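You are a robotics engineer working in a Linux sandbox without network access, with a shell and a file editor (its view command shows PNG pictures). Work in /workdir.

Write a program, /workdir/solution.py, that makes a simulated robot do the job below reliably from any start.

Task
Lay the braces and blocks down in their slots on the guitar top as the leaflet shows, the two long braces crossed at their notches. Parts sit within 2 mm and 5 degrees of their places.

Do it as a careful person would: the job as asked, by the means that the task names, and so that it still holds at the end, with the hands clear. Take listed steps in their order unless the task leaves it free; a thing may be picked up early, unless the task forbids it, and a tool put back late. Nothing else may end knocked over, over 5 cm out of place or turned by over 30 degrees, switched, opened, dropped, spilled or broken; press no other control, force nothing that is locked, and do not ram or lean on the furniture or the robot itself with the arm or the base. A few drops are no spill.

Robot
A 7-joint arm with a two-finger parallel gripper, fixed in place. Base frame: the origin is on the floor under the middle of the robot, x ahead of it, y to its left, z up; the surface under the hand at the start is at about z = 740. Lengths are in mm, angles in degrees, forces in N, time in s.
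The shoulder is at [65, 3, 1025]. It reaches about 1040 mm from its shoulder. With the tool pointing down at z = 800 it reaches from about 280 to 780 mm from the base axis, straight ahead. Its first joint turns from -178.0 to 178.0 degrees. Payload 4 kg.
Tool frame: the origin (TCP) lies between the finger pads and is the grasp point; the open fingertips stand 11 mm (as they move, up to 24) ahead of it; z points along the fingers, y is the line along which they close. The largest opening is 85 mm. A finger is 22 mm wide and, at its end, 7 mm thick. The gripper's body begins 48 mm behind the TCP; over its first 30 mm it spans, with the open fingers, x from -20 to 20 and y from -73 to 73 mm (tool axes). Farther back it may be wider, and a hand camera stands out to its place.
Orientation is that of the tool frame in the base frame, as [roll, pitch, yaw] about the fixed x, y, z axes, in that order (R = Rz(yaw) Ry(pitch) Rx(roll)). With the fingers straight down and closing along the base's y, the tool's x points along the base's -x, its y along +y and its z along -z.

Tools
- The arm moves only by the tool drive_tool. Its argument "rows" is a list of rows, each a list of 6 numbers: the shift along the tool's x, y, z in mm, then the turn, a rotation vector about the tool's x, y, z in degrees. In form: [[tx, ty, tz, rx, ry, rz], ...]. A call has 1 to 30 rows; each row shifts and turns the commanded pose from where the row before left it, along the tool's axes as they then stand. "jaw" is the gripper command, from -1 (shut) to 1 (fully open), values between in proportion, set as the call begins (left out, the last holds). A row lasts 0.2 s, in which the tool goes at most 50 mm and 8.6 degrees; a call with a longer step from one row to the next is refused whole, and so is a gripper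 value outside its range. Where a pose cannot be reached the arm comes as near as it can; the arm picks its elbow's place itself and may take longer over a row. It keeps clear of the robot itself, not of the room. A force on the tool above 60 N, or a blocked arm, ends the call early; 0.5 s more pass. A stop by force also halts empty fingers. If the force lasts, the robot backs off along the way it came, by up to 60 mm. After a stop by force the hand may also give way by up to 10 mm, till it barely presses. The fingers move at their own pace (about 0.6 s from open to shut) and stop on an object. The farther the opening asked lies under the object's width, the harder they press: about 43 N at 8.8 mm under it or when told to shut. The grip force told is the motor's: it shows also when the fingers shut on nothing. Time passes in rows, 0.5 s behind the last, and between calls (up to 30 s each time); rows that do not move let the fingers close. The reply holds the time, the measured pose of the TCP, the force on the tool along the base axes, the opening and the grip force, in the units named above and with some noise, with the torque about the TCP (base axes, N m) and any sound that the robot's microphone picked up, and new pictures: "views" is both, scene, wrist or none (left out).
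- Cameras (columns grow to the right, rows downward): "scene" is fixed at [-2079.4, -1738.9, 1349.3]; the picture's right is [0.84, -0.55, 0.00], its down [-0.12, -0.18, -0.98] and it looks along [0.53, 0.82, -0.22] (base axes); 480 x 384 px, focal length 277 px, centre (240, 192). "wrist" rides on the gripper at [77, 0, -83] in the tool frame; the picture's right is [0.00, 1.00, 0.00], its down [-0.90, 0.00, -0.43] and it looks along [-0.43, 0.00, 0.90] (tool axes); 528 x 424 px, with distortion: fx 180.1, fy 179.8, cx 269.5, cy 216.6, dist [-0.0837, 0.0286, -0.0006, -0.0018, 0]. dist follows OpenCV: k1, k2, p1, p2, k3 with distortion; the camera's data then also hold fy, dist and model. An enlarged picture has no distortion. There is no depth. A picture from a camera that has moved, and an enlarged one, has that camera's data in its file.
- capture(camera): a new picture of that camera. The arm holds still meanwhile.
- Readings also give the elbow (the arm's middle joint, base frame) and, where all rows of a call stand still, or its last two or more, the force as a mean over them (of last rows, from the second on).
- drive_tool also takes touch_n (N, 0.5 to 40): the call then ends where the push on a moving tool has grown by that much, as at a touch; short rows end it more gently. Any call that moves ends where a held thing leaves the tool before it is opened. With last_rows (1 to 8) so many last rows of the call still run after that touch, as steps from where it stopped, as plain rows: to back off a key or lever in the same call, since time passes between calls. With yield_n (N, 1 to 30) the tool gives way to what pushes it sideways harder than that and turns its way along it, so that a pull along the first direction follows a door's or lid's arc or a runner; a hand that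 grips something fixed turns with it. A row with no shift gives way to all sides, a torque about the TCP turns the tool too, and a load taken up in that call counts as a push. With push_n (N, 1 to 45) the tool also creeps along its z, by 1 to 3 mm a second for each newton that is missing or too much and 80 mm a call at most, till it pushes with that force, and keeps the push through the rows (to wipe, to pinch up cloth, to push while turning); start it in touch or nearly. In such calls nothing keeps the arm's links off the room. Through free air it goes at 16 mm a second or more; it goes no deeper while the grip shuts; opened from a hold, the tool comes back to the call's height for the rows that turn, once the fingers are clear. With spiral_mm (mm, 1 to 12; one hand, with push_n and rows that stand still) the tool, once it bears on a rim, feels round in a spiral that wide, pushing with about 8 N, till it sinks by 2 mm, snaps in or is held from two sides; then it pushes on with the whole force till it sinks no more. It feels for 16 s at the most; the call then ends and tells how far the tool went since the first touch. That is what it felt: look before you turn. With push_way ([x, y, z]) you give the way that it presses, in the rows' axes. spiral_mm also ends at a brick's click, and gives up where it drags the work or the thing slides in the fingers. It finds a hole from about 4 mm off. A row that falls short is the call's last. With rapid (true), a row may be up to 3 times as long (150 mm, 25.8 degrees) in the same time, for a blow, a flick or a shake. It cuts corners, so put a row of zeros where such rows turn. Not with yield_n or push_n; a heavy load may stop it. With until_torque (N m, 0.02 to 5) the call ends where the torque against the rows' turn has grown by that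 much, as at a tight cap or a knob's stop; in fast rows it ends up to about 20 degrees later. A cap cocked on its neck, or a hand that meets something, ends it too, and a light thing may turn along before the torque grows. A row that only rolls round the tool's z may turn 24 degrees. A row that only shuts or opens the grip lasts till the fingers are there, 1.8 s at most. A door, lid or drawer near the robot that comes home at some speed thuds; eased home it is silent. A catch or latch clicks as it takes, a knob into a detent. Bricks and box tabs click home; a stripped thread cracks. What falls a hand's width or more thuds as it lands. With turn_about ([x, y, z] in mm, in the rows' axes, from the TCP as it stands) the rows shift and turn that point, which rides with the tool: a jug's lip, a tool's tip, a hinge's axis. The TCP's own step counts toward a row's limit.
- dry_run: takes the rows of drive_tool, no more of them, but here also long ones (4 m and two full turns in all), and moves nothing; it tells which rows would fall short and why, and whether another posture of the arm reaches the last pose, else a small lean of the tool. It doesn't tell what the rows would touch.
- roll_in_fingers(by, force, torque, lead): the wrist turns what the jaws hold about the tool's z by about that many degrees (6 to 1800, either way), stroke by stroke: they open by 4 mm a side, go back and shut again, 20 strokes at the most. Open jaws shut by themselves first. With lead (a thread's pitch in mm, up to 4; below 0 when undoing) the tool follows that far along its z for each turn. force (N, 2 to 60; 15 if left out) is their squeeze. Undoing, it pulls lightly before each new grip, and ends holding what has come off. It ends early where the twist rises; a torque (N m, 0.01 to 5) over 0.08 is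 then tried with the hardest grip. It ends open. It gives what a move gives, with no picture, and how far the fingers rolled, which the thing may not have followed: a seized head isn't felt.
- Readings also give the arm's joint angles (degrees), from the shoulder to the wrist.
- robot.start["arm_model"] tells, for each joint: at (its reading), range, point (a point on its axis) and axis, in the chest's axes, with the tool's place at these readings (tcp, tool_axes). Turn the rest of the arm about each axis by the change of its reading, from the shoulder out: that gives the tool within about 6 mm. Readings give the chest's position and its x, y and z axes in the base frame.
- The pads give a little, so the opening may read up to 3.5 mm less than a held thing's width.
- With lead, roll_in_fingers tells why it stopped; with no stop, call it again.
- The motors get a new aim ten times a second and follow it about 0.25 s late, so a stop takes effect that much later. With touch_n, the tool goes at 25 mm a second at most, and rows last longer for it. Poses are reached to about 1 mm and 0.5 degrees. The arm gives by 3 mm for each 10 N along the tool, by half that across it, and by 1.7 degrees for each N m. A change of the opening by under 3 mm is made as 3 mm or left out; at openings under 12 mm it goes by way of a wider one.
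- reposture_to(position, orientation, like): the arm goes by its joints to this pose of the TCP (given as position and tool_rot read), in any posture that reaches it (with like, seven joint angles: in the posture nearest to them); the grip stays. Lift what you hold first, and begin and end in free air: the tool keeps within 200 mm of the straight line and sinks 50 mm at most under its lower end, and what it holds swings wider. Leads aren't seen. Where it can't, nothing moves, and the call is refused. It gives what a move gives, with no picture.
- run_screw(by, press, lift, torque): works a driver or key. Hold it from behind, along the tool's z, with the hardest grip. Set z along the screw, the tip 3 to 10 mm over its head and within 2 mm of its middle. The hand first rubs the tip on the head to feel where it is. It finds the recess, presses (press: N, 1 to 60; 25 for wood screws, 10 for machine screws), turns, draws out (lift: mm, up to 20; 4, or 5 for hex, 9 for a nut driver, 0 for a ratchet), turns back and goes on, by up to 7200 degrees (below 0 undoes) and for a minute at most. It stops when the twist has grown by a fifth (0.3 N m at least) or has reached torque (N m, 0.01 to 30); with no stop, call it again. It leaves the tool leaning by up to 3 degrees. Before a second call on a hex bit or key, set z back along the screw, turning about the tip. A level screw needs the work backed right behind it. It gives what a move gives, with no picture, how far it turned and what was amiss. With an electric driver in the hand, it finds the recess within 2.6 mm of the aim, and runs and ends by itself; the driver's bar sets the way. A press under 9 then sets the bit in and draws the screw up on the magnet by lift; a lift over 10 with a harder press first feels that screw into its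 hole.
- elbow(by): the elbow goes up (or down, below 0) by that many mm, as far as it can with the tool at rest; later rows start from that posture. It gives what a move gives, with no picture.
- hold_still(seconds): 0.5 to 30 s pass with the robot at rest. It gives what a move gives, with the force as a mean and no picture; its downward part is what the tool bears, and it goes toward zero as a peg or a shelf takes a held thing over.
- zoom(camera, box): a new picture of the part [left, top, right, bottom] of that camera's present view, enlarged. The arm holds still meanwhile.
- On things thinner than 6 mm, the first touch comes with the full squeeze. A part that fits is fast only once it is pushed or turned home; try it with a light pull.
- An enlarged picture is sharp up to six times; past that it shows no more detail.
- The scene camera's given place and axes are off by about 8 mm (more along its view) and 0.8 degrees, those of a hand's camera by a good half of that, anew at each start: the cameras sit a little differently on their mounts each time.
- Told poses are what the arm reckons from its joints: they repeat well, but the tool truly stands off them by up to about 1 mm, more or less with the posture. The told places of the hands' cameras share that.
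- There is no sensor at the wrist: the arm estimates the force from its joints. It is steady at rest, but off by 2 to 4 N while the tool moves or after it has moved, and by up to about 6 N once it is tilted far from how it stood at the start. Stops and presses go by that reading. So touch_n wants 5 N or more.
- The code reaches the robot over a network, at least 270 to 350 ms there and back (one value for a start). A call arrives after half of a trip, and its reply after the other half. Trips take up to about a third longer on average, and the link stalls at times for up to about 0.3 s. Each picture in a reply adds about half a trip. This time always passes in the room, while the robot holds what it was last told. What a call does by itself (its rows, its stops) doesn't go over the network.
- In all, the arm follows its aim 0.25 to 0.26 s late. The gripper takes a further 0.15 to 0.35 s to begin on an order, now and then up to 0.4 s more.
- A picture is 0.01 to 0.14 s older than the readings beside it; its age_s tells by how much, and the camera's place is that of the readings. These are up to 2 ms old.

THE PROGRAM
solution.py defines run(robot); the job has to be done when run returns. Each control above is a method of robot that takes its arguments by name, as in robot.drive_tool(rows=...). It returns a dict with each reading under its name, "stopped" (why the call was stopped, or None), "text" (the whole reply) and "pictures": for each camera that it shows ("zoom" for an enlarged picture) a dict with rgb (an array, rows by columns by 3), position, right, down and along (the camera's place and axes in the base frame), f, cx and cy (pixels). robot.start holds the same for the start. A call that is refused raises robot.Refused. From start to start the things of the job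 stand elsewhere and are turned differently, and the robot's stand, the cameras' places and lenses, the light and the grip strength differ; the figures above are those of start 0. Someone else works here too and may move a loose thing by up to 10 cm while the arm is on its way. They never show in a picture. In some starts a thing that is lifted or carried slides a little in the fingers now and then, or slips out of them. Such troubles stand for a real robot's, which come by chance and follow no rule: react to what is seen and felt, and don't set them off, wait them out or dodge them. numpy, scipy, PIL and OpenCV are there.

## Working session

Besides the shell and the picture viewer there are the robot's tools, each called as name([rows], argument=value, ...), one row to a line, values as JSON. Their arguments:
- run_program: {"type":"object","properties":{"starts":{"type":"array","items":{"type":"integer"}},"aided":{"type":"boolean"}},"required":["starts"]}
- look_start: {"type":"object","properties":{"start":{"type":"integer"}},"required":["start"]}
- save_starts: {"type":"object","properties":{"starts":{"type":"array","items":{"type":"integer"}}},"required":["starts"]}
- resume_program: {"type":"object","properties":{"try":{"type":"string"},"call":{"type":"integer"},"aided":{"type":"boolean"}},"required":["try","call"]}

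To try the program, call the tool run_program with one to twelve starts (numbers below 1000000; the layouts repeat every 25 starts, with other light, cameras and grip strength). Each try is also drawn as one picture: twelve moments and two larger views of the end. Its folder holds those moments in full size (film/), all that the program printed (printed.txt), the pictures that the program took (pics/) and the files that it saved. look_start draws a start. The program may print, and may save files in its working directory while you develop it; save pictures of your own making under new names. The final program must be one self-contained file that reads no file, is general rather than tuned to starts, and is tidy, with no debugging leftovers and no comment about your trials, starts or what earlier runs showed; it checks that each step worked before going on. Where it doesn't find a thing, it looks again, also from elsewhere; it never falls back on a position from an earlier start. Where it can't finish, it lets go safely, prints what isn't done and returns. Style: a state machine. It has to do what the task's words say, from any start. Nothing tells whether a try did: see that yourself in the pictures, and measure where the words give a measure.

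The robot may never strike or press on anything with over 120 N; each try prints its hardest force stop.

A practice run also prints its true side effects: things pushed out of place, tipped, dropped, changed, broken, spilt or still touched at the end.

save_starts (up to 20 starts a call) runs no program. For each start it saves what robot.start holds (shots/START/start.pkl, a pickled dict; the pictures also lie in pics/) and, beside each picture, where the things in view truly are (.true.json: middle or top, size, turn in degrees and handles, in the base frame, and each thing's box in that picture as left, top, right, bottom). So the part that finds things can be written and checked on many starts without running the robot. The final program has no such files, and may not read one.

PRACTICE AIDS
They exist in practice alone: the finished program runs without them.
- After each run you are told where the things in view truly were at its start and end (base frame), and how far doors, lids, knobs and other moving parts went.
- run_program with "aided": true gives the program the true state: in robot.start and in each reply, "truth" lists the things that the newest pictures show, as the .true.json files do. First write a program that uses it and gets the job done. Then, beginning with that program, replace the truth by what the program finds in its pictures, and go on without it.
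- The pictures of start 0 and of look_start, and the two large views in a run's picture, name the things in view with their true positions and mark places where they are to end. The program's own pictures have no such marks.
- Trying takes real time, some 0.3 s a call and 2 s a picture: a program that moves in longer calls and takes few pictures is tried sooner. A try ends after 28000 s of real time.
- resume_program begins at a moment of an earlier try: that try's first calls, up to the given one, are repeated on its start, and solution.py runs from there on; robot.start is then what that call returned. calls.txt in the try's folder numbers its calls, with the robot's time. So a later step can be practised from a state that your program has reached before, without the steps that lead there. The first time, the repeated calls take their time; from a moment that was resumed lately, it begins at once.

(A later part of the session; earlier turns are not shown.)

```bash
cd /workdir/dev; sed -n 250,440p p6_job.py
```

```text
        log('   check', np.round([along, across, turn], 2), round(share, 2), 'wrong', wrong, int(allowed), 'slot', slot, 'end', round(higher_end, 1), len(views))
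        good = share > 0.6 and wrong <= allowed and higher_end < 2.3 and (np.abs([along, across, turn]) < (2.5, 1.7, 4)).all()
        part.pose = seat @ pose((along, across, 0), turn) if good else seat
        return good

    def board_views(self, stations):
        """Pictures of the template, each set right by the slots' rims."""
        views = []
        for station in stations:
            self.travel(self.within_reach(station), 85)
            views.append(self.arm.look(box=[100, 70, 430, 335]))
            views[-1].displace(inv(self.drift(views[-1])))
        log('   seen', dump=dict(views=views, scene=self.scene, slot=self.slot))
        return views

    # -------------------------------------------------------------- states: getting to know the bench
    def find_template(self):
        arm = self.arm
        attempt = self.count("the template was not found", 8)
        patch = blue_patch(arm.view(self.robot.start["pictures"]["wrist"]))
        x, y = (1, 0) if patch is None else patch.mean(0) - arm.shoulder[:2]
        side = np.degrees(np.arctan2(y, x)) + (0, 0, 45, -45, 90, -90, 20, -20)[attempt - 1]
        self.retreat(side)
        view = arm.look(box=[0, 0, *PICTURE_SIZE])
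        patch = blue_patch(view)
        if patch is None:
            return self.find_template
        guess = pose((*cv2.minAreaRect(patch)[0], BENCH_Z), side)
        self.seat = place_template(view, guess, 60, np.arange(-180, 180, 4.0))
        return self.calibrate

    def calibrate(self):
        arm, board, views, boards = self.arm, self.seat, [], []
        for station in board_stations(board):
            arm.move(station, jaw=1)
            views.append(arm.look(box=[100, 70, 430, 335]))
            boards.append(place_template(views[-1], board, 24, np.arange(-4, 4.1, 1.0)))
        found = calibrate(views, boards, BENCH_Z)
        if found is None:
            return self.find_template
        over_mat = hand(apply(found[0], (60, 45, MAT_TOP + tip_length(0))), heading(board))
        arm.move(raised(over_mat, 60), raised(over_mat, 15), jaw=-1)
        touched = arm.feel(raised(over_mat, -10), 9) and arm.feel(raised(over_mat, -10), 9)
        level = arm.tool[2, 3] - tip_length(0) - MAT_TOP
        arm.move(raised(over_mat, 120))
        found = calibrate(views, boards, level) if touched and abs(level - BENCH_Z) < 5 else None
        if found is None:
            return self.find_template
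        log('level', level, found[1].round(2))
        self.scene, arm.mount_error = Scene(found[0]), found[1]
        self.planner = Planner(arm, self.scene)
        return self.survey

    def survey(self):
        arm, scene, views = self.arm, self.scene, []
        again = self.count("parts were not found where they had been seen", 40) - 1
        sway = np.array([np.sin(2.4 * again), np.sin(1.3 * again)]) * (30, 25)
        for x, y, lean in OVER_BENCH:
            target = apply(scene.board, (x + sway[0], y + sway[1], 0))
            station = self.within_reach(aimed(target, heading(scene.board), lean, 330))
            if scene.bounds is None or views:
                arm.move(station, jaw=1)
            else:
                self.travel(station)
                arm.set_jaws(85, 3)
            views.append(arm.look(box=[45, 0, 485, 353]))
        if scene.leaflet is None:
            scene.map_bench(views)
        scene.drop_moved(views)
        scene.find_parts(views, fallen=again > 0)
        self.bench_views = views
        log('found', len(scene.loose), [p.kind[:6] + f' {p.pose[2, 2]:.2f}' for p in scene.loose if p.doubt == 'stance'], dump=dict(views=views, scene=scene))
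        return self.choose

    def search(self):
        """Look for missing parts on the template, and in odd poses on the bench."""
        scene, slot = self.scene, self.next_slot()
        views = self.bench_views + self.board_views(board_stations(scene.board))
        in_its_slot = SHAPES[SLOTS[slot][0]].dark, self.seat_of(slot)[:3, 3]
        traces = scene.traces(views, 3)[:3] + [in_its_slot] + scene.traces(views, 1)[:2]
        log('   traces', [(d, p.round()) for d, p in traces])
        for dark, place in traces:
            if any(SHAPES[kind].dark == dark for kind in scene.missing()):
                self.look_round(dark, place, [], 0.7 if self.searches < 4 else 0.5)
        return self.choose

    # -------------------------------------------------------------- states: taking a part
    def choose(self):
        """Settle whatever is in doubt or astray, before the next slot has its turn."""
        scene = self.scene
        self.count("the work does not get on", 400)
        self.part = next((p for p in scene.loose if p.doubt == "stance"), None)
        if self.part is not None:
            return self.examine
        self.searches = self.searches + 1 if scene.missing() else 0
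        if 0 < self.searches <= 6:
            return self.survey if self.searches % 2 else self.search
        self.slot = self.next_slot()
        self.part = next((p for p in scene.loose if scene.on_board(p.solid())), None)
        if self.part is not None:
            return self.clear_template
        if self.unchecked:
            return self.check
        if self.review_due:
            return self.review
        return self.finish if self.slot is None else self.select

    def select(self):
        """Pick the part for the slot, and what to do with it first."""
        scene, kind = self.scene, SLOTS[self.slot][0]
        standing = [p for p in scene.loose if p.level and p.pose[2, 2] > 0.5]
        parts = [p for p in standing if p.kind == kind and p.doubt is None]
        for purpose in (LAY, MOVE) if parts else ():
            options = [(*self.planner.grasp(p, purpose, self.seat_of(self.slot)), p) for p in parts]
            cost, self.grasp, self.part = min(options, key=lambda option: option[0])
            if self.grasp is not None and len(self.planner.failed) != 2:
                log('SLOT', self.slot, kind, 'cost', round(cost, 1), [round(float(v)) for v in self.grasp[1:-1]], purpose[:4], np.round(hand_angles(inv(self.part.pose) @ self.grasp.tool)))
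                return self.approach
        if parts:
            return self.make_room
        for part in scene.loose:
            if part.kind == kind or (kind, part.kind) == (UPPER, LOWER):
                self.part = part
                if part.doubt == "notch" or part not in standing:
                    return self.read_notch if part in standing else self.stand_up
        self.count(f"the {kind} was not found", 2)
        scene.loose.clear()
        self.searches = 0
        return self.choose

    def examine(self):
        """Look closely, from two sides, at a part that has been disturbed."""
        scene, part = self.scene, self.part
        if scene.on_board(part.solid()):
            scene.loose.remove(part)
            self.look_round(part.shape.dark, part.middle, [(part.kind, part.pose)])
            return self.choose
        views = [self.look_at(part.solid(), margin=35) for _ in self.visit_sides(part, 10 + 0.3 * part.shape.length)]
        scene.loose.remove(part)
        scene.drop_moved(views)
        known = len(scene.loose)
        scene.find_parts(views, fallen=True, close=True)
        if part.doubt == "stance" and part.kind in scene.missing():
            T, _, truth = scene.judge([scene.evidence(view) for view in views], part.kind, part.pose)
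            if truth > 0.7:
                scene.add(part.kind, T, None)
        log('examined', [(p.kind, p.pose[2, :3].round(2), (p.middle - part.middle).round()) for p in scene.loose[known:]], dump=dict(views=views, scene=scene))
        return self.choose

    def read_notch(self):
        """Tell the long braces and their ends apart, by a slanting look at the middle."""
        part, scene = self.part, self.scene
        for _ in self.visit_sides(part):
            view = self.look_at(apply(part.pose, corners((-45, -5, 0), (45, 5, 16))))
            _, unknown, _, bare = scene.evidence(view, part)
            T, _ = fit_part([(view, unknown)], LOWER, part.pose, (FIXED, 4, FIXED, FIXED, FIXED, 2), (4, 2))
            options = [(kind, T @ pose(yaw=turn)) for kind in (LOWER, UPPER) for turn in (0, 180)]
            masks = [view.paint_part(*option) for option in options]
            notches = [np.any(masks, 0) & ~mask for mask in masks]
            open_share = [(notch & bare).sum() / max(notch.sum(), 1) for notch in notches]
            log('   notch', np.round(open_share, 2), dump=dict(views=[view], scene=scene, pose=T))
            second, best = np.argsort(open_share)[-2:]
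            if open_share[best] > open_share[second] + 0.25:
                (part.kind, part.pose), part.doubt = options[best], None
                return self.choose
        self.count("the long braces cannot be told apart", 6)
        scene.loose.remove(part)
        return self.choose

    def approach(self):
        """Look at the part from over it, and come down round it."""
        arm = self.arm
        self.count(f"the {SLOTS[self.slot][0]} would not go into slot {self.slot + 1}", 24)
        self.planner.failed.append(self.grasp.tool)
        change = self.sight(self.grasp.tool, self.grasp.opening)
        if change is None:
            self.planner.failed.pop()
            return self.choose
        tool = change @ self.grasp.tool
        arm.move(raised(tool, ABOVE - 12))
        if arm.descend(tool, (7, 4, 0)):
            arm.feel(tool, 7, 3)
        log('   down', untwist(inv(tool) @ arm.tool).round(2), arm.reply["stopped"])
        if arm.tool[2, 3] < tool[2, 3] + 1.5:
            off_its_rest = self.part.kind == PLATE and not self.scene.rested(PLATE, self.part.pose)
            return self.feel_ground if off_its_rest or self.scene.on_board(self.part.middle) else self.grip
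        points = apply(inv(arm.tool) @ self.part.pose, self.part.shape.points)
        deep_enough = points[np.abs(points[:, 0]) < FINGER_HALF, 2].min(initial=99) < tip_length(self.grasp.width) - 4
        arm.move(raised(arm.tool, 0.8 if deep_enough else ABOVE))
        self.part.doubt = None if deep_enough else "stance"
        return self.grip if deep_enough else self.choose
```

```bash
cd /workdir/dev; cat p5_plan.py
```

```text
# ------------------------------------------------------------------ room for the hand
ABOVE, HOVER, MOST_LEAN = 70.0, 32.0, 68.0
ROLL_FROM, ROLL_ROOM, ROLL_GRIP, PINNING = 31.0, 82.0, 1.5, (6.0, 3.0)
PAD = np.array([(x, 0, -z) for x in np.arange(-10.5, 11) for z in np.arange(0.25, 24, 0.5)])


def skin(points, step):
    """Points about `step` apart on the hull of these points."""
    found = []
    for a, b, c in points[ConvexHull(points).simplices]:
        count = int(max(np.linalg.norm(b - a), np.linalg.norm(c - a), np.linalg.norm(c - b)) / step) + 1
        weights = np.array([(i, j, count - i - j) for i in range(count + 1) for j in range(count + 1 - i)])
        found.append(weights @ np.array([a, b, c]) / count)
    found = np.vstack([points] + found)
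    return np.vstack([points, found[np.unique(np.floor(found / step), axis=0, return_index=True)[1]]])


@functools.lru_cache(maxsize=None)
def hand_points(opening):
    body, *fingers = finger_solids(opening)
    housing = [corners((-42, -45, -330), (42, 45, -78)), corners((40, -45, -125), (102, 45, -68))]
    return np.vstack([skin(solid, step) for solid, step in
                      zip([body] + fingers + housing, (10, 3, 4, 6, 3, 4, 6, 25, 12))])


class Room:
    """The scene's solids, for asking how far points keep off them."""

    def __init__(self, scene, *without, mat=True):
        self.scene = scene
        solids = [s for i, s in enumerate(scene.fixtures()) if mat or i not in (1, 2)]
        solids += scene.rest_bars() + [part.solid() for part in scene.parts(*without)]
        self.solids = [(s.min(0) - 30, s.max(0) + 30, np.unique(ConvexHull(s).equations.round(5), axis=0))
                       for s in solids]
        self.to_board = inv(scene.board)

    def clearance(self, points):
        """The least distance to a solid or a wall, 30 at the most."""
        least = min(30.0, *(self.scene.bounds[1] - apply(self.to_board, points)[:, :2].max(0)))
        lowest, highest = points.min(0), points.max(0)
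        for low, high, planes in self.solids:
            if (lowest < high).all() and (highest > low).all():
                near = points[((points > low) & (points < high)).all(1)]
                least = (near @ planes[:, :3].T + planes[:, 3]).max(1).min(initial=least)
        return least

    def around_hand(self, T, opening):
        return self.clearance(apply(T, hand_points(round(opening))))


# ------------------------------------------------------------------ ways to take and lay a part
# `lean` and `roll` are those of the hand as it sets the part down.
Grasp = collections.namedtuple("Grasp", "tool opening width lean roll purpose")
Stroke = collections.namedtuple("Stroke", "start end arc result")
LAY, MOVE, TURN = "lay in its slot", "move into the open", "turn onto its foot"


def seatings(kind, T):
    """The poses in which a part of this kind is as good as at T."""
    shape = SHAPES[kind]
    step = 360 if kind in (LOWER, UPPER) else 90 if shape.length == shape.width else 180
    return [T @ pose(yaw=turn) for turn in range(0, 360, step)]


def cross_section(part, frame):
    """The frame moved under the part's cross-section there, its width, and the height of its lower shoulder."""
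    points = apply(inv(frame) @ part.pose, part.shape.points)
    _, y, z = points[np.abs(points[:, 0]) < np.abs(points[:, 0]).min() + 5].T
    middle = (y.min() + y.max()) / 2
    top = min(z[y <= middle].max(), z[y >= middle].max())
    return frame @ pose((0, middle, z.min())), np.ptp(y), top - z.min()


def rights(part, frame):
    """Whether a quarter turn that brings the frame's x upwards gets the part nearer to its foot."""
    before, after = part.pose[2, 2], frame[:3, 0] @ part.pose[:3, 2]
    return after > before + 0.5 if part.shape.scalloped else abs(after) > 0.5


def within(zone, points):
    """Whether any of the points lies in the box whose half axes are those of the frame `zone`."""
    return (np.abs(apply(inv(zone), points)) < 1).all(1).any()


def needs_rolling(part):
    """Whether it is one of the longer braces and lies on its side."""
    return part.shape.scalloped and part.shape.length > 70 and abs(part.pose[2, 1]) > 0.95


class Planner:
    """Chooses grasps, ways and places that the arm reaches and that touch nothing."""

    def __init__(self, arm, scene):
        self.arm, self.scene = arm, scene
        self.failed, self.kept_free = [], collections.deque(maxlen=2)

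    def workable(self, T):
        return self.arm.reaches(T, 1) and self.arm.reaches(raised(T, ABOVE), 1)

    def laying(self, part, held, seat, width, room=None):
        """The best seat for a part that is held so, with its cost; None if the hand does not fit."""
        room, options = room or Room(self.scene, part, mat=False), []
        for T in seatings(part.kind, seat):
            tool = T @ inv(held)
            lowest = apply(tool, hand_points(round(width)))[:, 2].min() - self.scene.level
            if tool[2, 2] < -0.85 and lowest > SLOT_FLOOR + 0.4 and self.workable(tool):
                gap = room.around_hand(tool, width + RELEASE)
                if gap > 0.5:
                    spin = self.arm.joints(tool)[2]
                    options.append((3 * max(0, 3.5 - gap) + max(0, MAT_TOP - lowest) + (spin / 110) ** 2, T))
        return min(options, key=lambda option: option[0], default=None)

    def holds(self, part, purpose, daring):
        """Ways to hold the part, as (cost, frame, width, top, tips' height, lean, roll, skew)."""
        frame, axes = stance(part)
        frame = pose((*part.middle[:2], part.solid()[:, 2].min()), heading(frame))
        shape, height = part.shape, part.shape.size[axes[2]]
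        for turn in (0, 180, 90, 270):
            along, across = axes[:2] if turn % 180 == 0 else axes[1::-1]
            span, width = shape.size[[along, across]]
            if width > 70 or (shape.scalloped and axes[2] == 2 and across == 0):
                continue
            best, best_lean, reach, side = 0.0, 0, max(span / 2 - 8, 5), frame @ pose(yaw=turn)
            if purpose == LAY:
                lows = {max(SLOT_DEPTH + 0.7, height - d) if height > 5 else 1.0
                        for d in (min(0.62 * height, 19), 0.42 * height, 4.0)}
                best, reach = 42.0 if span > 250 else 0.0, 25 if span > 100 else 0.15 * span
                tilts = [(lean, 0, 0) for lean in (0, 6, -6, 12, -12, 18, 24)
                         if abs(lean) < 2.2 * height and (across == 1 or span == width)]
            elif purpose == TURN:
                lows, best, best_lean, reach = {max(1.0, height - 20)}, max(0.0, 9.5 - span / 2), MOST_LEAN - 90, 1
                tilts = [(lean, 0, 0) for lean in (0, -11, -22) if rights(part, side)
                         and -lean < 3.5 * (height - 7) + 1 and MOST_LEAN - lean > np.degrees(np.arctan2(span, height)) + 10]
            else:
                reach = max(shape.rise[0, 0] - FINGER_HALF, 1) if shape.scalloped and across == 2 else reach
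                tilts = list(itertools.product((0, 10, -10, 20, -20, 30, 40), (0, 7, -7, 14, -14), (0, 20, -20, 35, -35)))
                tilts = tilts if daring else [(0, 0, 0), (10, 0, 0), (-10, 0, 0)]
            for offset in best + reach * np.array([0, 0.3, -0.3, 0.6, -0.6, 1, -1]):
                at, top = side @ pose((offset, 0, 0)), height if axes[2] != 2 or along else shape.top(offset)
                if purpose == MOVE:
                    at, width, top = cross_section(part, at)
                    over_mat = self.scene.level + MAT_TOP + 1.0 - at[2, 3]
                    lows = {max(1.0, low) for low in (top - 22, 0.45 * top, top - 4, over_mat) if low < top - 1.5}
                for low, (lean, roll, skew) in itertools.product(lows, tilts):
                    overlap = top - low - (width + 11) * abs(np.sin(np.radians(roll)))
                    if overlap > (2.5 if purpose != MOVE or roll else 1.5 if daring else 2.9 + abs(lean) / 10):
                        cost = (3 * abs(offset - best) / reach + 5 * (low - min(lows)) / height + 12 * max(0, 2.5 - overlap)
                                + ((lean - best_lean) / 10) ** 2 + (roll / 4) ** 2 + (skew / 9) ** 2)
                        yield cost, at, width, top, low, lean, roll, skew

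    def grasp(self, part, purpose, seat=None, daring=False):
        """The cost of the best grasp for this purpose, and the grasp; None if there is no room for one.

        Slanting and shallow grasps are for `daring` moves, and for parts that do not lie flat on the bench.
        """
        room, at_slot, best = Room(self.scene, part), Room(self.scene, part, mat=False), (np.inf, None)
        holds = self.holds(part, purpose, daring or not self.scene.lies_flat(part))
        for cost, frame, width, top, low, lean, roll, skew in sorted(holds, key=lambda hold: hold[0]):
            if cost >= best[0]:
                break
            tool = hand((0, 0, 0), skew, lean, roll) @ pose((0, 0, -tip_length(width)))
            if not self.arm.reaches(frame @ raised(tool, low), -15):
                continue
            span = width / np.cos(np.radians(skew)) + 2 * FINGER_HALF * abs(np.tan(np.radians(skew)))
            for play in (6.0, 3.5, 2.0):
                opening = max(span + 2 * play, 12.0)
                lowest = min(apply(tool, hand_points(round(o)))[:, 2].min() for o in (width, min(opening, 85)))
                T = raised(tool, low - lowest)
                pad = apply(T, PAD + (0, 0, tip_length(width)))
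                T = frame @ shifted(T, -np.r_[pad[pad[:, 2] < top].mean(0)[:2], 0])
                fits = opening <= 85 and apply(T, hand_points(round(width)))[:, 2].min() > self.scene.level + 0.5
                gap = room.around_hand(T, opening) if fits and self.workable(T) else -1
                gap = min(gap, room.around_hand(T, width) + 1) if gap > 0.7 and purpose == MOVE else gap
                total = cost + 2.5 * max(0, 4 - gap) + (6 - play) + (self.arm.joints(T)[2] / 110) ** 2
                total += 8 * sum(np.linalg.norm((T - other)[:3] * (30, 0, 30, 1)) < 8 for other in self.failed)
                if gap > 0.7 and total < best[0]:
                    laying = self.laying(part, inv(T) @ part.pose, seat, width, at_slot) if purpose == LAY else (0,)
                    if laying is not None and total + laying[0] < best[0]:
                        best = total + laying[0], Grasp(T, opening, width, MOST_LEAN if purpose == TURN else lean, roll / 2, purpose)
        return best

    def hover(self, part, held, seat):
        """The hand's pose beside the slot in which the camera has the part against plain ground."""
        room, options = Room(self.scene, part), []
        seen = part.shape.points[apply(held, part.shape.points)[:, 0] > -FINGER_HALF]
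        ahead = apply(held, seen)[:, 0]
        for along, side, aside in itertools.product((0, 8, -8, 16, -16), (1, -1), (10, 16, 22, 28)):
            T = raised(seat, HOVER) @ pose((along, side * (part.shape.width + aside), 0))
            tool, points = T @ inv(held), apply(T, seen)
            eye = apply(tool, CAMERA_PLACE)
            behind = eye + (points - eye) * (self.scene.level + MAT_TOP - eye[2]) / (points[:, 2:] - eye[2])
            plain = np.minimum(self.scene.plain(behind), 5.0)
            if self.arm.reaches(tool) and room.clearance(points) > 8:
                worth = 2 * plain[ahead > ahead.max() - 2].mean() + plain.mean()
                options.append((worth - (abs(along) + aside) / 20, tool))
        return max(options, key=lambda option: option[0], default=(0, raised(seat, ABOVE) @ inv(held)))[1]

    def on_rim(self, part, held, seat, width):
        """Where the part is to rest on the mat first, a little aside."""
        level = raised(seat, SLOT_DEPTH)
        room = Room(self.scene, part, mat=False)

        def worth(T):
            gaps = room.around_hand(T @ inv(held), width), room.clearance(apply(raised(T, -0.2), part.shape.points))
            return min(*gaps, 2.5) - np.linalg.norm(T[:2, 3] - self.scene.board[:2, 3]) / 20

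        return max((level @ pose((0, aside, 0)) for aside in (2.6, -2.6)), key=worth)

    def walls(self, lengths):
        """Frames at the foot of the board's side edges, that far from a corner, x pointing outwards."""
        return [self.scene.board @ pose((end * (BOARD_HALF[0] - length), BOARD_SHIFT + side * BOARD_HALF[1], 0), 90 * side)
                for length, end, side in itertools.product(lengths, (1, -1), (1, -1))]

    def rolling_places(self, part):
        """The zones by the board in which the part may be rolled up, each with the loose parts in the way."""
        scene, half, found = self.scene, part.shape.length / 2, []
        room = Room(scene, *scene.loose)
        for wall in self.walls((45, 80, 115, 150)):
            line = apply(wall, np.linspace((ROLL_FROM, -half, 4), (ROLL_FROM, half, 4), 30))
            tools = [wall @ hand((x, 0, tip_length(0)), turn) for x, turn in ((ROLL_FROM + 26, 0), (ROLL_FROM, 90), (ROLL_FROM, -90))]
            if (scene.on_bench(line, 28) and room.clearance(line) > 23
                    and all(self.workable(T) and room.around_hand(T, 20) > 3 for T in tools)):
                zone = wall @ np.diag([ROLL_ROOM, half + 17, 1000, 1])
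                found.append((zone, [p for p in scene.loose if p is not part and within(zone, apply(p.pose, p.shape.points))]))
        return sorted(found, key=lambda place: len(place[1]))

    def places(self, part, held, grasp):
        """The hand's poses, but for their height, for setting the part down, with margins; the best first."""
        scene, here, options = self.scene, self.arm.tool, []
        lying = Part(part.kind, hand((0, 0, 0), 0, grasp.lean, grasp.roll) @ held)
        if needs_rolling(lying):
            facing = np.degrees(np.arctan2(lying.pose[1, 2], lying.pose[0, 2]))
            for zone in (zone for zone, in_the_way in self.rolling_places(part) if not in_the_way):
                tool = hand((0, 0, 0), heading(zone) - facing, grasp.lean, grasp.roll)
                yield shifted(tool, apply(zone, (ROLL_FROM / ROLL_ROOM, 0, 0)) - Part(part.kind, tool @ held).middle), 12
        for x, y, turn in itertools.product(range(-140, 400, 30), range(-540, 541, 30), range(-120, 121, 30)):
            tool = hand(apply(scene.board, (x, y, 0)), heading(scene.board) + turn, grasp.lean, grasp.roll)
            if 370 < np.linalg.norm((tool[:3, 3] - self.arm.shoulder)[:2]) < 660 and abs(y) > BOARD_HALF[1] + 30:
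                outwards = (tool @ held)[:3, 2] @ scene.board[:3, 0]
                options.append((np.linalg.norm((tool - here)[:2, 3]) + abs(wrap(hand_angles(tool)[0] - hand_angles(here)[0]))
                                - 300 * outwards + 2 * max(0, abs(turn) - 90), tool))
        options.sort(key=lambda option: option[0])
        for margin, (_, tool) in itertools.product((29, 15, 8), options):
            if not any(within(zone, apply(tool @ held, part.shape.points[::3])) for zone in self.kept_free):
                yield tool, margin

    def free_place(self, part, held, grasp, avoid):
        """The hand's pose for setting the part down: in the open, or by the board if it is to be rolled up."""
        room, scene = Room(self.scene, part), self.scene
        points = apply(held, part.shape.points[::3])
        solid = np.vstack([apply(held, part.shape.vertices), hand_points(round(grasp.width))])
        for tool, margin in self.places(part, held, grasp):
            tool = raised(tool, scene.level - apply(tool, solid)[:, 2].min())
            if (self.workable(tool) and all(np.linalg.norm((tool[:3, 3] - other)[:2]) > 70 for other in avoid)
                    and scene.on_bench(apply(tool, points), 25)
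                    and room.clearance(apply(tool, points)) > margin
                    and room.around_hand(tool, min(grasp.width + RELEASE, 85)) > margin / 8
                    and self.route(raised(tool, 25), part, points) is not None):
                return tool
        return None

    def best_stroke(self, part, options):
        """Of (worth, stroke) pairs, the best one that the shut hand has room for."""
        room, good = Room(self.scene, part), []
        for worth, stroke in options:
            gaps = [room.around_hand(T, 0) for T in stroke[:2]]
            if min(gaps) > 0.6 and all(self.workable(T) for T in stroke[:2]):
                good.append((worth + 3 * min(gaps[0], 5) - abs(self.arm.joints(stroke.start)[2]) / 100, stroke))
        return max(good, key=lambda option: option[0], default=(0, None))[1]

    def drag(self, part):
        """A pull on the part's top that brings it to where the fingers fit round it."""
        room, (frame, axes), steps = Room(self.scene, part), stance(part), []
        frame, width, _ = cross_section(part, pose(part.middle, heading(frame)))
        points = apply(raised(part.pose, 1.5), part.shape.points)
        local, length = apply(inv(frame) @ part.pose, part.shape.points), part.shape.size[axes[0]]
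        grips = [frame @ hand((x * length, 0, tip_length(width) + 1.5), 0) for x in (0, 0.25, -0.25)]
        for angle, way in itertools.product(range(0, 360, 45), (14, 22, 32, 48, 70)):
            step = (frame @ pose(yaw=angle))[:3, 0] * way
            free = min(room.clearance(points + step * share) for share in (0.25, 0.5, 0.75, 1))
            if self.scene.on_bench(points + step, 5) and free > min(room.clearance(points), 1) - 0.5:
                gap = max(room.around_hand(shifted(T, step), min(width + 10, 85)) - 2 * (T is not grips[0]) for T in grips)
                steps += [(3 * min(gap, 8) - way / 8, step)] if gap > 1 else []
        options = []
        for (worth, step), x, y, turn in itertools.product(sorted(steps, key=lambda option: -option[0])[:4],
                                                           (0, 0.2 * length, -0.2 * length), range(-9, 10, 2), range(0, 360, 90)):
            if abs(y) < width / 2 + 4:
                top, across = local[np.abs(local[:, 0] - x) < FINGER_HALF, 2].max(), step @ frame[:3, 1]
                behind = (FINGER_HALF if turn % 180 else FINGER_THICK) - y * np.sign(across) - width / 2
                may_topple = abs(across) > 1 and top > 1.3 * width and behind < 1.5
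                start = frame @ hand((x, y, top + tip_length(0)), turn)
                options.append((worth - abs(x) / 8 - abs(y) - 20 * may_topple,
                                Stroke(start, raised(shifted(start, step), -3), [], shifted(part.pose, 0.8 * step))))
        return self.best_stroke(part, options)

    def tipping(self, part):
        """A push that brings a fallen part nearer to its foot."""
        frame, axes = stance(part)
        width, height = part.shape.size[axes[1:]]
        strokes = self.rolling if width > height else self.toppling
        sides = [side for side in (frame @ pose(yaw=yaw) for yaw in (90, 270)) if rights(part, side)]
        return self.best_stroke(part, ((0, stroke) for side in sides for stroke in strokes(part, side, width, height)))

    def toppling(self, part, side, width, height):
        """Strokes that press on the far edge of a part that stands tall, and draw it over."""
        fallen = apply(side @ pose((-width / 2, 0, 0), pitch=-90) @ pose((width / 2, 0, 0)) @ inv(side), part.solid())
        swept = np.vstack([fallen - by * side[:3, 0] for by in (0, 8)])
        if Room(self.scene, part).clearance(skin(swept, 4) + (0, 0, 1)) > 2 and self.scene.on_bench(swept, 8):
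            angles, hold = np.radians(np.arange(0, 49, 6)), min(3.0, width / 2)
            arc = [(hold * (cos - 1) - height * sin, 0, hold * sin + height * (cos - 1))
                   for sin, cos in zip(np.sin(angles), np.cos(angles))]
            for turn in (0, 180):
                start = side @ hand((hold - width / 2 - FINGER_HALF, 0, height + tip_length(0)), turn)
                yield Stroke(start, raised(start, -1.5), np.array(arc) @ side[:3, :3].T, shifted(part.pose, -height * side[:3, 0]))

    def rolling(self, part, side, width, height):
        """Pushes from this side that pin a flat part to the board, lift it and roll it over the edge."""
        for wall in self.walls((BOARD_HALF[0],)):
            out, along, _ = apply(inv(wall), side[:3, 3])
            if wall[:3, 0] @ side[:3, 0] > 0.96 and -2 < out - width / 2 < 35 and abs(along) < BOARD_HALF[0] - 30:
                edge, angles = wall @ pose((0, along, 0)), np.radians(np.arange(0, 91, 15))
                near, high, tip = width - PINNING[0], width - PINNING[1], tip_length(0)
                way = [(near, 0, z) for z in np.linspace(ROLL_GRIP, BOARD_TOP, 4)[:-1]]
                way += [(near * cos, 0, BOARD_TOP + high * sin) for sin, cos in zip(np.sin(angles), np.cos(angles))]
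                way += [(x, 0, BOARD_TOP + high) for x in (-3.5, -7)]
                upright = edge @ pose((-9, 0, BOARD_TOP), pitch=-90) @ pose((width / 2, 0, -height / 2)) @ inv(side)
                for turn in (0, 180):
                    yield Stroke(edge @ hand((out + width / 2 + FINGER_HALF + 8, 0, tip), turn),
                                 edge @ hand((near + FINGER_HALF, 0, tip + ROLL_GRIP), turn),
                                 (np.array(way) - way[0]) @ edge[:3, :3].T, upright @ part.pose)

    def route(self, goal, carried=None, points=None, opening=None):
        """Goals that take the hand, and the points that it carries, up, across and down to `goal`."""
        room, here = Room(self.scene, carried), self.arm.tool
        body = np.vstack([hand_points(round(opening or self.arm.opening))] + ([] if points is None else [points]))

        def lifted(T, height):
            return raised(T, max(0.0, self.scene.level + height - apply(T, body)[:, 2].min()))

        def drawn_in(T, by):
            return shifted(T, -by * self.scene.board[:3, 0])

        best = (-np.inf, None)
        for back, height in itertools.product((0, 80, 160), (48, 66, 110)):
            ends = [lifted(here, height), lifted(goal, height)]
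            vias = [drawn_in(T, min(back, max(0.0, apply(room.to_board, T[:3, 3])[0]))) for T in ends]
            goals = [ends[0]] + (vias if back else []) + [ends[1]]
            poses = self.arm.path(goals[1:], 22.0, goals[0], 4.0)
            if all(self.arm.reaches(T, -6) for T in poses):
                gap = min(room.clearance(apply(T, body)) for T in poses)
                if gap > best[0]:
                    best = gap, goals + [goal]
                if gap > 14:
                    break
        at_ends = min(room.clearance(apply(lifted(T, 48), body)) for T in (here, goal))
        return best[1] if best[0] > np.clip(at_ends - 1.5, 0, 3) else None
```

```bash
cd /workdir/dev; cat p1_geo.py p3_arm.py
```

```text
"""Lay the braces and blocks into the template on the guitar top, in the leaflet's order.

The hand camera is calibrated on the template.  Each part is then found on the bench, gripped,
measured in the fingers, lined up over its slot, felt home, let go and looked at again.
Lengths are in mm, angles in degrees, poses are 4 x 4 matrices in the base frame.
"""
import collections
import contextlib
import copy
import functools
import itertools

import cv2
import numpy as np
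from scipy import ndimage
from scipy.spatial import ConvexHull
from scipy.spatial.transform import Rotation

# ------------------------------------------------------------------ the kit
# Board frame: origin on the bench under the mat's middle, x away from the robot, y to the neck.
BENCH_Z = 740.0
BOARD_HALF, BOARD_SHIFT, BOARD_TOP = (162.0, 224.5), 3.0, 12.0
MAT_TOP, SLOT_DEPTH, SLOT_PLAY = 18.7, 3.7, 0.8
SLOT_FLOOR = MAT_TOP - SLOT_DEPTH
MAT_OUTLINE = [(-202.5, 0), (-200, 36), (-190, 75), (-170, 107), (-150, 123), (-120, 136),
               (-90, 140), (-60, 138), (-30, 130), (0, 117), (30, 104), (55, 100), (80, 102),
               (110, 106), (135, 108), (160, 102), (180, 87), (195, 66), (203, 42), (206, 0)]
SOUND_HOLE = (0.0, 82.0, 41.0)
SCREWS = list(itertools.product((-146.0, 146.0), (-205.5, 211.5)))
NOTCH_AT, NOTCH_WIDTH = 15.0, 10.8
REST_HEIGHT = 10.0
LEAFLET_HALF, LEAFLET_RIDGE, LEAFLET_HEIGHT = (96.5, 210.0), 48.0, 265.0

# kind: length, width, height, length and end height of the scallops, colour
KINDS = {
    "flat strip": (130, 16, 8, 0, 0, "light"),
    "square cleat": (17, 17, 7, 0, 0, "dark"),
    "bridge plate": (74, 22, 4, 0, 0, "dark"),
    "short brace": (46, 7, 11, 13.8, 4.7, "light"),
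    "thick brace": (190, 12, 17, 45, 4.7, "light"),
    "tone bar": (125, 8, 13, 37.5, 4.7, "light"),
    "long lower brace": (290, 9, 16, 45, 4.7, "light"),
    "long upper brace": (290, 9, 16, 45, 4.7, "light"),
    "tail block": (62, 15, 40, 0, 0, "dark"),
    "neck block": (55, 28, 40, 0, 0, "dark"),
}
LOWER, UPPER, PLATE = "long lower brace", "long upper brace", "bridge plate"

# The slots in the leaflet's order: kind, x, y, heading (for a long brace, towards its notch).
SLOTS = [
    ("flat strip", 0.0, 162.0, 0), ("square cleat", -62.1, -162.8, 45), (PLATE, 0.0, -61.6, 0),
    ("short brace", -52.0, 103.3, 90), ("short brace", 52.0, 103.3, 90),
    ("short brace", -71.0, -20.6, -42), ("short brace", 71.0, -20.6, 42),
    ("short brace", -103.1, -58.6, -42), ("short brace", 103.1, -58.6, 42),
    ("thick brace", 0.0, 138.1, 0), ("tone bar", 18.0, -108.7, -24), ("tone bar", -4.0, -142.7, -24),
    (LOWER, 10.1, -7.9, 132), (UPPER, -10.1, -7.9, 48),
    ("tail block", 0.0, -188.7, 0), ("neck block", 0.0, 189.7, 0),
]

# ------------------------------------------------------------------ the robot
UPPER_ARM, FOREARM, HAND_LENGTH = 421.0, 314.4, 309.5
CAMERA_PLACE, CAMERA_TILT = (76.7, 0.0, -83.5), 25.5
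FINGER_HALF, FINGER_THICK = 11.0, 7.5
PICTURE_SIZE = (528, 424)
RELEASE = 6.0


# ------------------------------------------------------------------ poses
def pose(place=(0, 0, 0), yaw=0.0, pitch=0.0, roll=0.0):
    angles = np.radians([yaw, pitch, roll])
    (cy, cp, cr), (sy, sp, sr) = np.cos(angles), np.sin(angles)
    return np.array([[cy * cp, cy * sp * sr - sy * cr, cy * sp * cr + sy * sr, place[0]],
                     [sy * cp, sy * sp * sr + cy * cr, sy * sp * cr - cy * sr, place[1]],
                     [-sp, cp * sr, cp * cr, place[2]], [0, 0, 0, 1]])


def twist(six):
    """The pose for a shift and a rotation vector."""
    out = np.eye(4)
    out[:3, :3] = cv2.Rodrigues(np.radians(np.asarray(six[3:6], float)))[0]
    out[:3, 3] = six[:3]
    return out


def untwist(T):
    return np.r_[T[:3, 3], Rotation.from_matrix(T[:3, :3]).as_rotvec(degrees=True)]


def inv(T):
    return np.linalg.inv(T)


def apply(T, points):
    return np.asarray(points, float) @ T[:3, :3].T + T[:3, 3]


def heading(T):
    return float(np.degrees(np.arctan2(T[1, 0], T[0, 0])))


def wrap(angle, period=360.0):
    return (angle + period / 2) % period - period / 2


def shifted(T, by):
    out = T.copy()
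    out[:3, 3] += by
    return out


def raised(T, by):
    return shifted(T, (0, 0, by))


def moved(T, six):
    """T shifted along, and turned about its own origin in, the base axes."""
    out = shifted(T, six[:3])
    out[:3, :3] = twist(six)[:3, :3] @ T[:3, :3]
    return out


FLIP = np.diag([1.0, -1.0, -1.0, 1.0])
MOUNT = pose(CAMERA_PLACE, pitch=-CAMERA_TILT) @ pose(yaw=90)


def hand(place, yaw, lean=0.0, roll=0.0):
    """Fingers down, the camera on the side `yaw`; they lean towards that side by `lean`."""
    return pose(place, yaw, -lean, roll) @ FLIP


def hand_angles(T):
    yaw, pitch, roll = Rotation.from_matrix((T @ FLIP)[:3, :3]).as_euler("ZYX", degrees=True)
    return yaw, -pitch, roll


def aimed(target, yaw, lean, distance):
    """The hand's pose that has `target` on the camera's axis at that distance."""
    T = hand((0, 0, 0), yaw, lean)
    return shifted(T, np.asarray(target, float) - apply(T @ MOUNT, (0, 0, distance)))


def tip_length(opening):
    return float(np.interp(opening, [0, 13, 26, 43, 65, 85], [24.3, 24.4, 24.0, 22.3, 18.1, 11.2]))


def solve(residuals, x0, sigma, prior=None, scale=1.0, rounds=4):
    """Robust Gauss-Newton; x is drawn towards `prior` with the spreads `sigma`."""
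    x, sigma = np.array(x0, float), np.asarray(sigma, float)
    prior = np.zeros_like(x) if prior is None else prior
    for _ in range(rounds):
        r = residuals(x)
        J = np.stack([(residuals(x + d) - r) / 0.01 for d in 0.01 * np.eye(len(x))], 1)
        w = 1 / (1 + (r / scale) ** 2) / scale ** 2
        x -= np.linalg.solve(J.T @ (J * w[:, None]) + np.diag(sigma ** -2.0),
                             J.T @ (w * r) + (x - prior) / sigma ** 2)
    return x


# ------------------------------------------------------------------ solids
def corners(low, high):
    return np.array(list(itertools.product(*zip(low, high))), float)


class Shape:
    """A profile in x and z, drawn out along y.  The origin is the middle of its foot."""

    def __init__(self, kind):
        self.length, self.width, self.height, scallop, end, colour = KINDS[kind]
        self.dark, self.scalloped = colour == "dark", scallop > 0
        half, top = self.length / 2, self.height
        rise = [(half - scallop * t, end + (top - end) * t ** 1.5) for t in np.linspace(0, 1, 5)]
        rise = rise if scallop else [(half, top)]
        left, right = NOTCH_AT - NOTCH_WIDTH / 2, NOTCH_AT + NOTCH_WIDTH / 2
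        under = [(left, 0), (left, top / 2), (right, top / 2), (right, 0)] if kind == UPPER else []
        over = [(right, top), (right, top / 2), (left, top / 2), (left, top)] if kind == LOWER else []
        self.profile = np.array([(-half, 0)] + under + [(half, 0)] + rise + over
                                + [(-x, z) for x, z in rise[::-1]], float)
        self.rise = np.array(rise[::-1]).T
        self.size = np.array([self.length, self.width, self.height], float)
        self.corners = corners((-half, -self.width / 2, 0), (half, self.width / 2, top))
        sides = [np.insert(self.profile, 1, s * self.width / 2, axis=1) for s in (-1, 1)]
        count = len(self.profile)
        self.faces = sides + [np.array([sides[0][i - 1], sides[0][i], sides[1][i], sides[1][i - 1]])
                              for i in range(count)]
        self.vertices = np.vstack(sides)
        self._sample_edges(sides)

    def top(self, x):
        return float(np.interp(abs(x), *self.rise))

    def _sample_edges(self, sides):
        """Points on the convex edges, each with its direction and its two faces' normals."""
        steps = np.roll(sides[0], -1, 0) - sides[0]
        normals = np.cross((0, -1, 0), steps) * -1
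        normals /= np.linalg.norm(normals, axis=1)[:, None]
        edges = []
        for i, normal in enumerate(normals):
            for side, sign in zip(sides, (-1, 1)):
                edges.append((side[i], side[i] + steps[i], normal, (0, sign, 0)))
            if normals[i - 1] @ steps[i] < -0.2 * np.linalg.norm(steps[i]):
                edges.append((sides[0][i], sides[1][i], normals[i - 1], normal))
        rows = []
        for a, b, first, second in edges:
            length = np.linalg.norm(b - a)
            count = int(np.ceil(length / (1.0 if length < 30 else 2.5)))
            rows += [np.r_[a + (b - a) * t / length, (b - a) / length, first, second]
                     for t in (np.arange(count) + 0.5) * length / count if 0.7 < t < length - 0.7]
        self.points, self.tangents, self.first, self.second = np.split(np.array(rows), 4, axis=1)


SHAPES = {kind: Shape(kind) for kind in KINDS}
REST_BARS = [corners((x - 5, -17, 0), (x + 5, 17, REST_HEIGHT)) for x in (-22.5, 22.5)]
REST_BARS.append(corners((-22, -10, 0), (22, 10, 4)))
LEAFLET = np.vstack([corners((-LEAFLET_HALF[0], -LEAFLET_HALF[1], 0), (*LEAFLET_HALF, 4)),
                     corners((LEAFLET_RIDGE, -LEAFLET_HALF[1], 0), (LEAFLET_RIDGE + 10, LEAFLET_HALF[1], LEAFLET_HEIGHT))])


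def finger_solids(opening, margin=0.0):
    """The gripper as convex point sets in the tool frame."""
    tip, gap, m = tip_length(opening), opening / 2, margin
    solids = [corners((-20 - m, -45 - m, -85), (20 + m, 45 + m, -48 + m))]
    for s in (-1, 1):
        solids.append(corners((-FINGER_HALF - m, s * (gap - m), tip - 40),
                              (FINGER_HALF + m, s * (gap + FINGER_THICK + m), tip + m)))
        solids.append(corners((-FINGER_HALF - m, s * (gap + 3), tip - 20), (FINGER_HALF + m, s * (gap + 14.3), tip - 5.5)))
        solids.append(np.vstack([
            corners((-14 - m, s * (gap + 3 - m), tip - 24), (14 + m, s * (gap + 14.3 + m), tip - 16 + m)),
            corners((-20 - m, s * (gap + 1 - m), tip - 50), (20 + m, s * (gap + 30 + m), tip - 38)),
            corners((-20 - m, s * 5, -85), (20 + m, s * (max(gap + 32, 58) + m), -70))]))
    return solids


# ------------------------------------------------------------------ the arm
class Blocked(Exception):
    """A move that cannot be made, or that was stopped on its way."""


class Arm:
    """Moves the tool to poses, and keeps track of the pose that is commanded."""

    def __init__(self, robot):
        self.robot = robot
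        self.shoulder = np.array(robot.start["chest position"], float)
        self.shoulder[:2] += robot.start["arm_model"]["point"][0][:2]
        self.mount_error = np.zeros(6)
        self.biases = []
        self.note(robot.start)
        self.command, self.camera_ahead = self.tool, 0.0
        offset = inv(self.tool) @ self.view(robot.start["pictures"]["wrist"]).tool
        self.camera_ahead = offset[2, 3] / MOUNT[2, 2]

    def note(self, reply):
        self.reply, self.opening = reply, float(reply["opening"])
        roll, pitch, yaw = reply["tool_rot"]
        bias = np.mean(self.biases[-12:], 0) if self.biases else 0.0
        self.tool = pose(np.array(reply["position"], float) + bias, yaw, pitch, roll)
        return reply

    # -------------------------------------------------------------- reach
    def bearing(self, T, back=HAND_LENGTH):
        """The side, seen from the shoulder, on which the wrist lies, or a point that far behind T."""
        wrist = apply(T, (0, 0, -back)) - self.shoulder
        return float(np.degrees(np.arctan2(wrist[1], wrist[0])))

    def joints(self, T):
        """Stretch from shoulder to wrist, and the last two joints, with the elbow up."""
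        wrist = T[:3, 3] - HAND_LENGTH * T[:3, 2] - self.shoulder
        stretch, out = np.linalg.norm(wrist), np.hypot(wrist[0], wrist[1])
        dip = np.arccos(np.clip((stretch ** 2 + FOREARM ** 2 - UPPER_ARM ** 2) / (2 * stretch * FOREARM), -1, 1))
        slope = np.arctan2(wrist[2], out) - dip
        forearm = np.r_[wrist[:2] / out * np.cos(slope), np.sin(slope)] @ T[:3, :3]
        return stretch, np.degrees(np.arccos(forearm[2])), np.degrees(np.arctan2(forearm[1], forearm[0]))

    def reaches(self, T, slack=0.0):
        stretch, bend, spin = self.joints(T)
        return 255 + slack < stretch < 729 - slack and 8 < bend < 114 - slack / 3 and abs(spin) < 166 - slack

    # -------------------------------------------------------------- moves
    def path(self, goals, speed=45.0, start=None, turn=8.0):
        """Poses one row apart through the goals, never turning the wrist through its stop."""
        def numbers(T):
            yaw, lean, roll = hand_angles(T)
            return np.r_[T[:3, 3], self.bearing(T) + wrap(yaw - self.bearing(T)), lean, roll]

        poses, here = [], numbers(self.command if start is None else start)
        for goal in goals:
            change = numbers(goal) - here
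            if np.abs(change).max() < 0.2 and goal is not goals[-1]:
                continue
            need = max(np.linalg.norm(change[:3]) / speed, np.abs(change[3:]).sum() / turn, 1e-6)
            ramp = np.arange(1, int(np.ceil(need)) + (3 if need > 1 else 1))
            steps = np.minimum(np.minimum(ramp, ramp[::-1]), 2.0)
            for part in np.cumsum(steps) / steps.sum():
                at = here + change * part
                poses.append(hand(at[:3], *at[3:]))
            here = here + change
        return poses

    def rows(self, poses):
        chain = [self.command] + list(poses)
        return [untwist(inv(a) @ b).round(4).tolist() for a, b in zip(chain, chain[1:])]

    def drive(self, poses, **options):
        """Run the poses as rows.  Tells whether the robot ended the call early."""
        for first in range(0, len(poses), 30):
            chunk = poses[first:first + 30]
            reply = self.note(self.robot.drive_tool(rows=self.rows(chunk), **options))
            self.command = self.tool if reply["stopped"] else chunk[-1]
            if reply["stopped"]:
                return True
        return False

    def move(self, *goals, speed=45.0, **options):
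        """Go through free air.  Raises Blocked where the arm does not get there."""
        poses = self.path(goals, speed)
        for first in range(0, len(poses), 30):
            chunk = poses[first:first + 30]
            stopped = self.drive(chunk, **options)
            miss = untwist(inv(chunk[-1]) @ self.tool)
            self.command = self.tool
            if stopped or np.linalg.norm(miss[:3]) > 15 or np.linalg.norm(miss[3:]) > 3:
                raise Blocked(self.reply["stopped"] or "the arm fell short of a pose")

    def trust(self, share):
        """Take that share of the difference between command and reading for a lasting one."""
        self.command = self.command @ twist(share * untwist(inv(self.command) @ self.tool))

    def descend(self, goal, heights):
        """Come down on the goal by stages, averaging out the arm's errors.  Tells of a touch."""
        for stage, height in enumerate(heights):
            if self.feel(raised(goal, height), 7, 5):
                return True
            self.trust(max(1 / (stage + 1), 0.4))
        return False

    def set_jaws(self, opening, rows=2):
        self.drive([self.command] * rows, jaw=jaw_for(opening))

    def feel(self, goal, force=6.0, step=2.0):
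        """Creep to the goal, and tell whether a touch ended that."""
        return self.drive(self.path([goal], step), touch_n=force)

    def unwind(self, T):
        """Go by the joints to T, into the posture with the elbow up and the wrist mid-range."""
        roll, pitch, yaw = Rotation.from_matrix(T[:3, :3]).as_euler("xyz", degrees=True)
        like = [self.bearing(T), 15, 0, 85, 0, 75, float(self.joints(T)[2])]
        self.note(self.robot.reposture_to(position=T[:3, 3].tolist(), orientation=[roll, pitch, yaw], like=like))
        self.command = self.tool

    # -------------------------------------------------------------- pictures
    def view(self, picture):
        """The picture as a view.  The camera's told place may lie ahead of the mount's, along its axis."""
        place = np.array(picture["position"]) - self.camera_ahead * np.array(picture["along"])
        return View(dict(picture, position=place), self.opening, self.mount_error)

    def look(self, points=None, box=None):
        """An enlarged picture that takes in these points, or this box of the camera's view."""
        if points is not None:
            lens = self.view(dict(self.robot.start["pictures"]["wrist"], rgb=np.zeros((2, 2, 3))))
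            pixels = lens.project(points, self.tool @ MOUNT @ twist(self.mount_error))
            box = np.r_[pixels.min(0), pixels.max(0)]
        size = np.array(PICTURE_SIZE, float)
        low, high = np.clip(box[:2], 0, size), np.clip(box[2:], 0, size)
        half = size * np.clip(((high - low) / size).max(), 1 / 6, 1) / 2
        middle = np.clip((low + high) / 2, half, size - half)
        reply = self.robot.zoom(camera="wrist", box=[int(round(v)) for v in np.r_[middle - half, middle + half]])
        view = self.view(reply["pictures"]["zoom"])
        self.biases.append(view.tool[:3, 3] - np.array(self.reply["position"], float))
        self.tool = view.tool
        return view


def jaw_for(opening):
    return float(np.clip(opening / 42.5 - 1, -1, 1))
```

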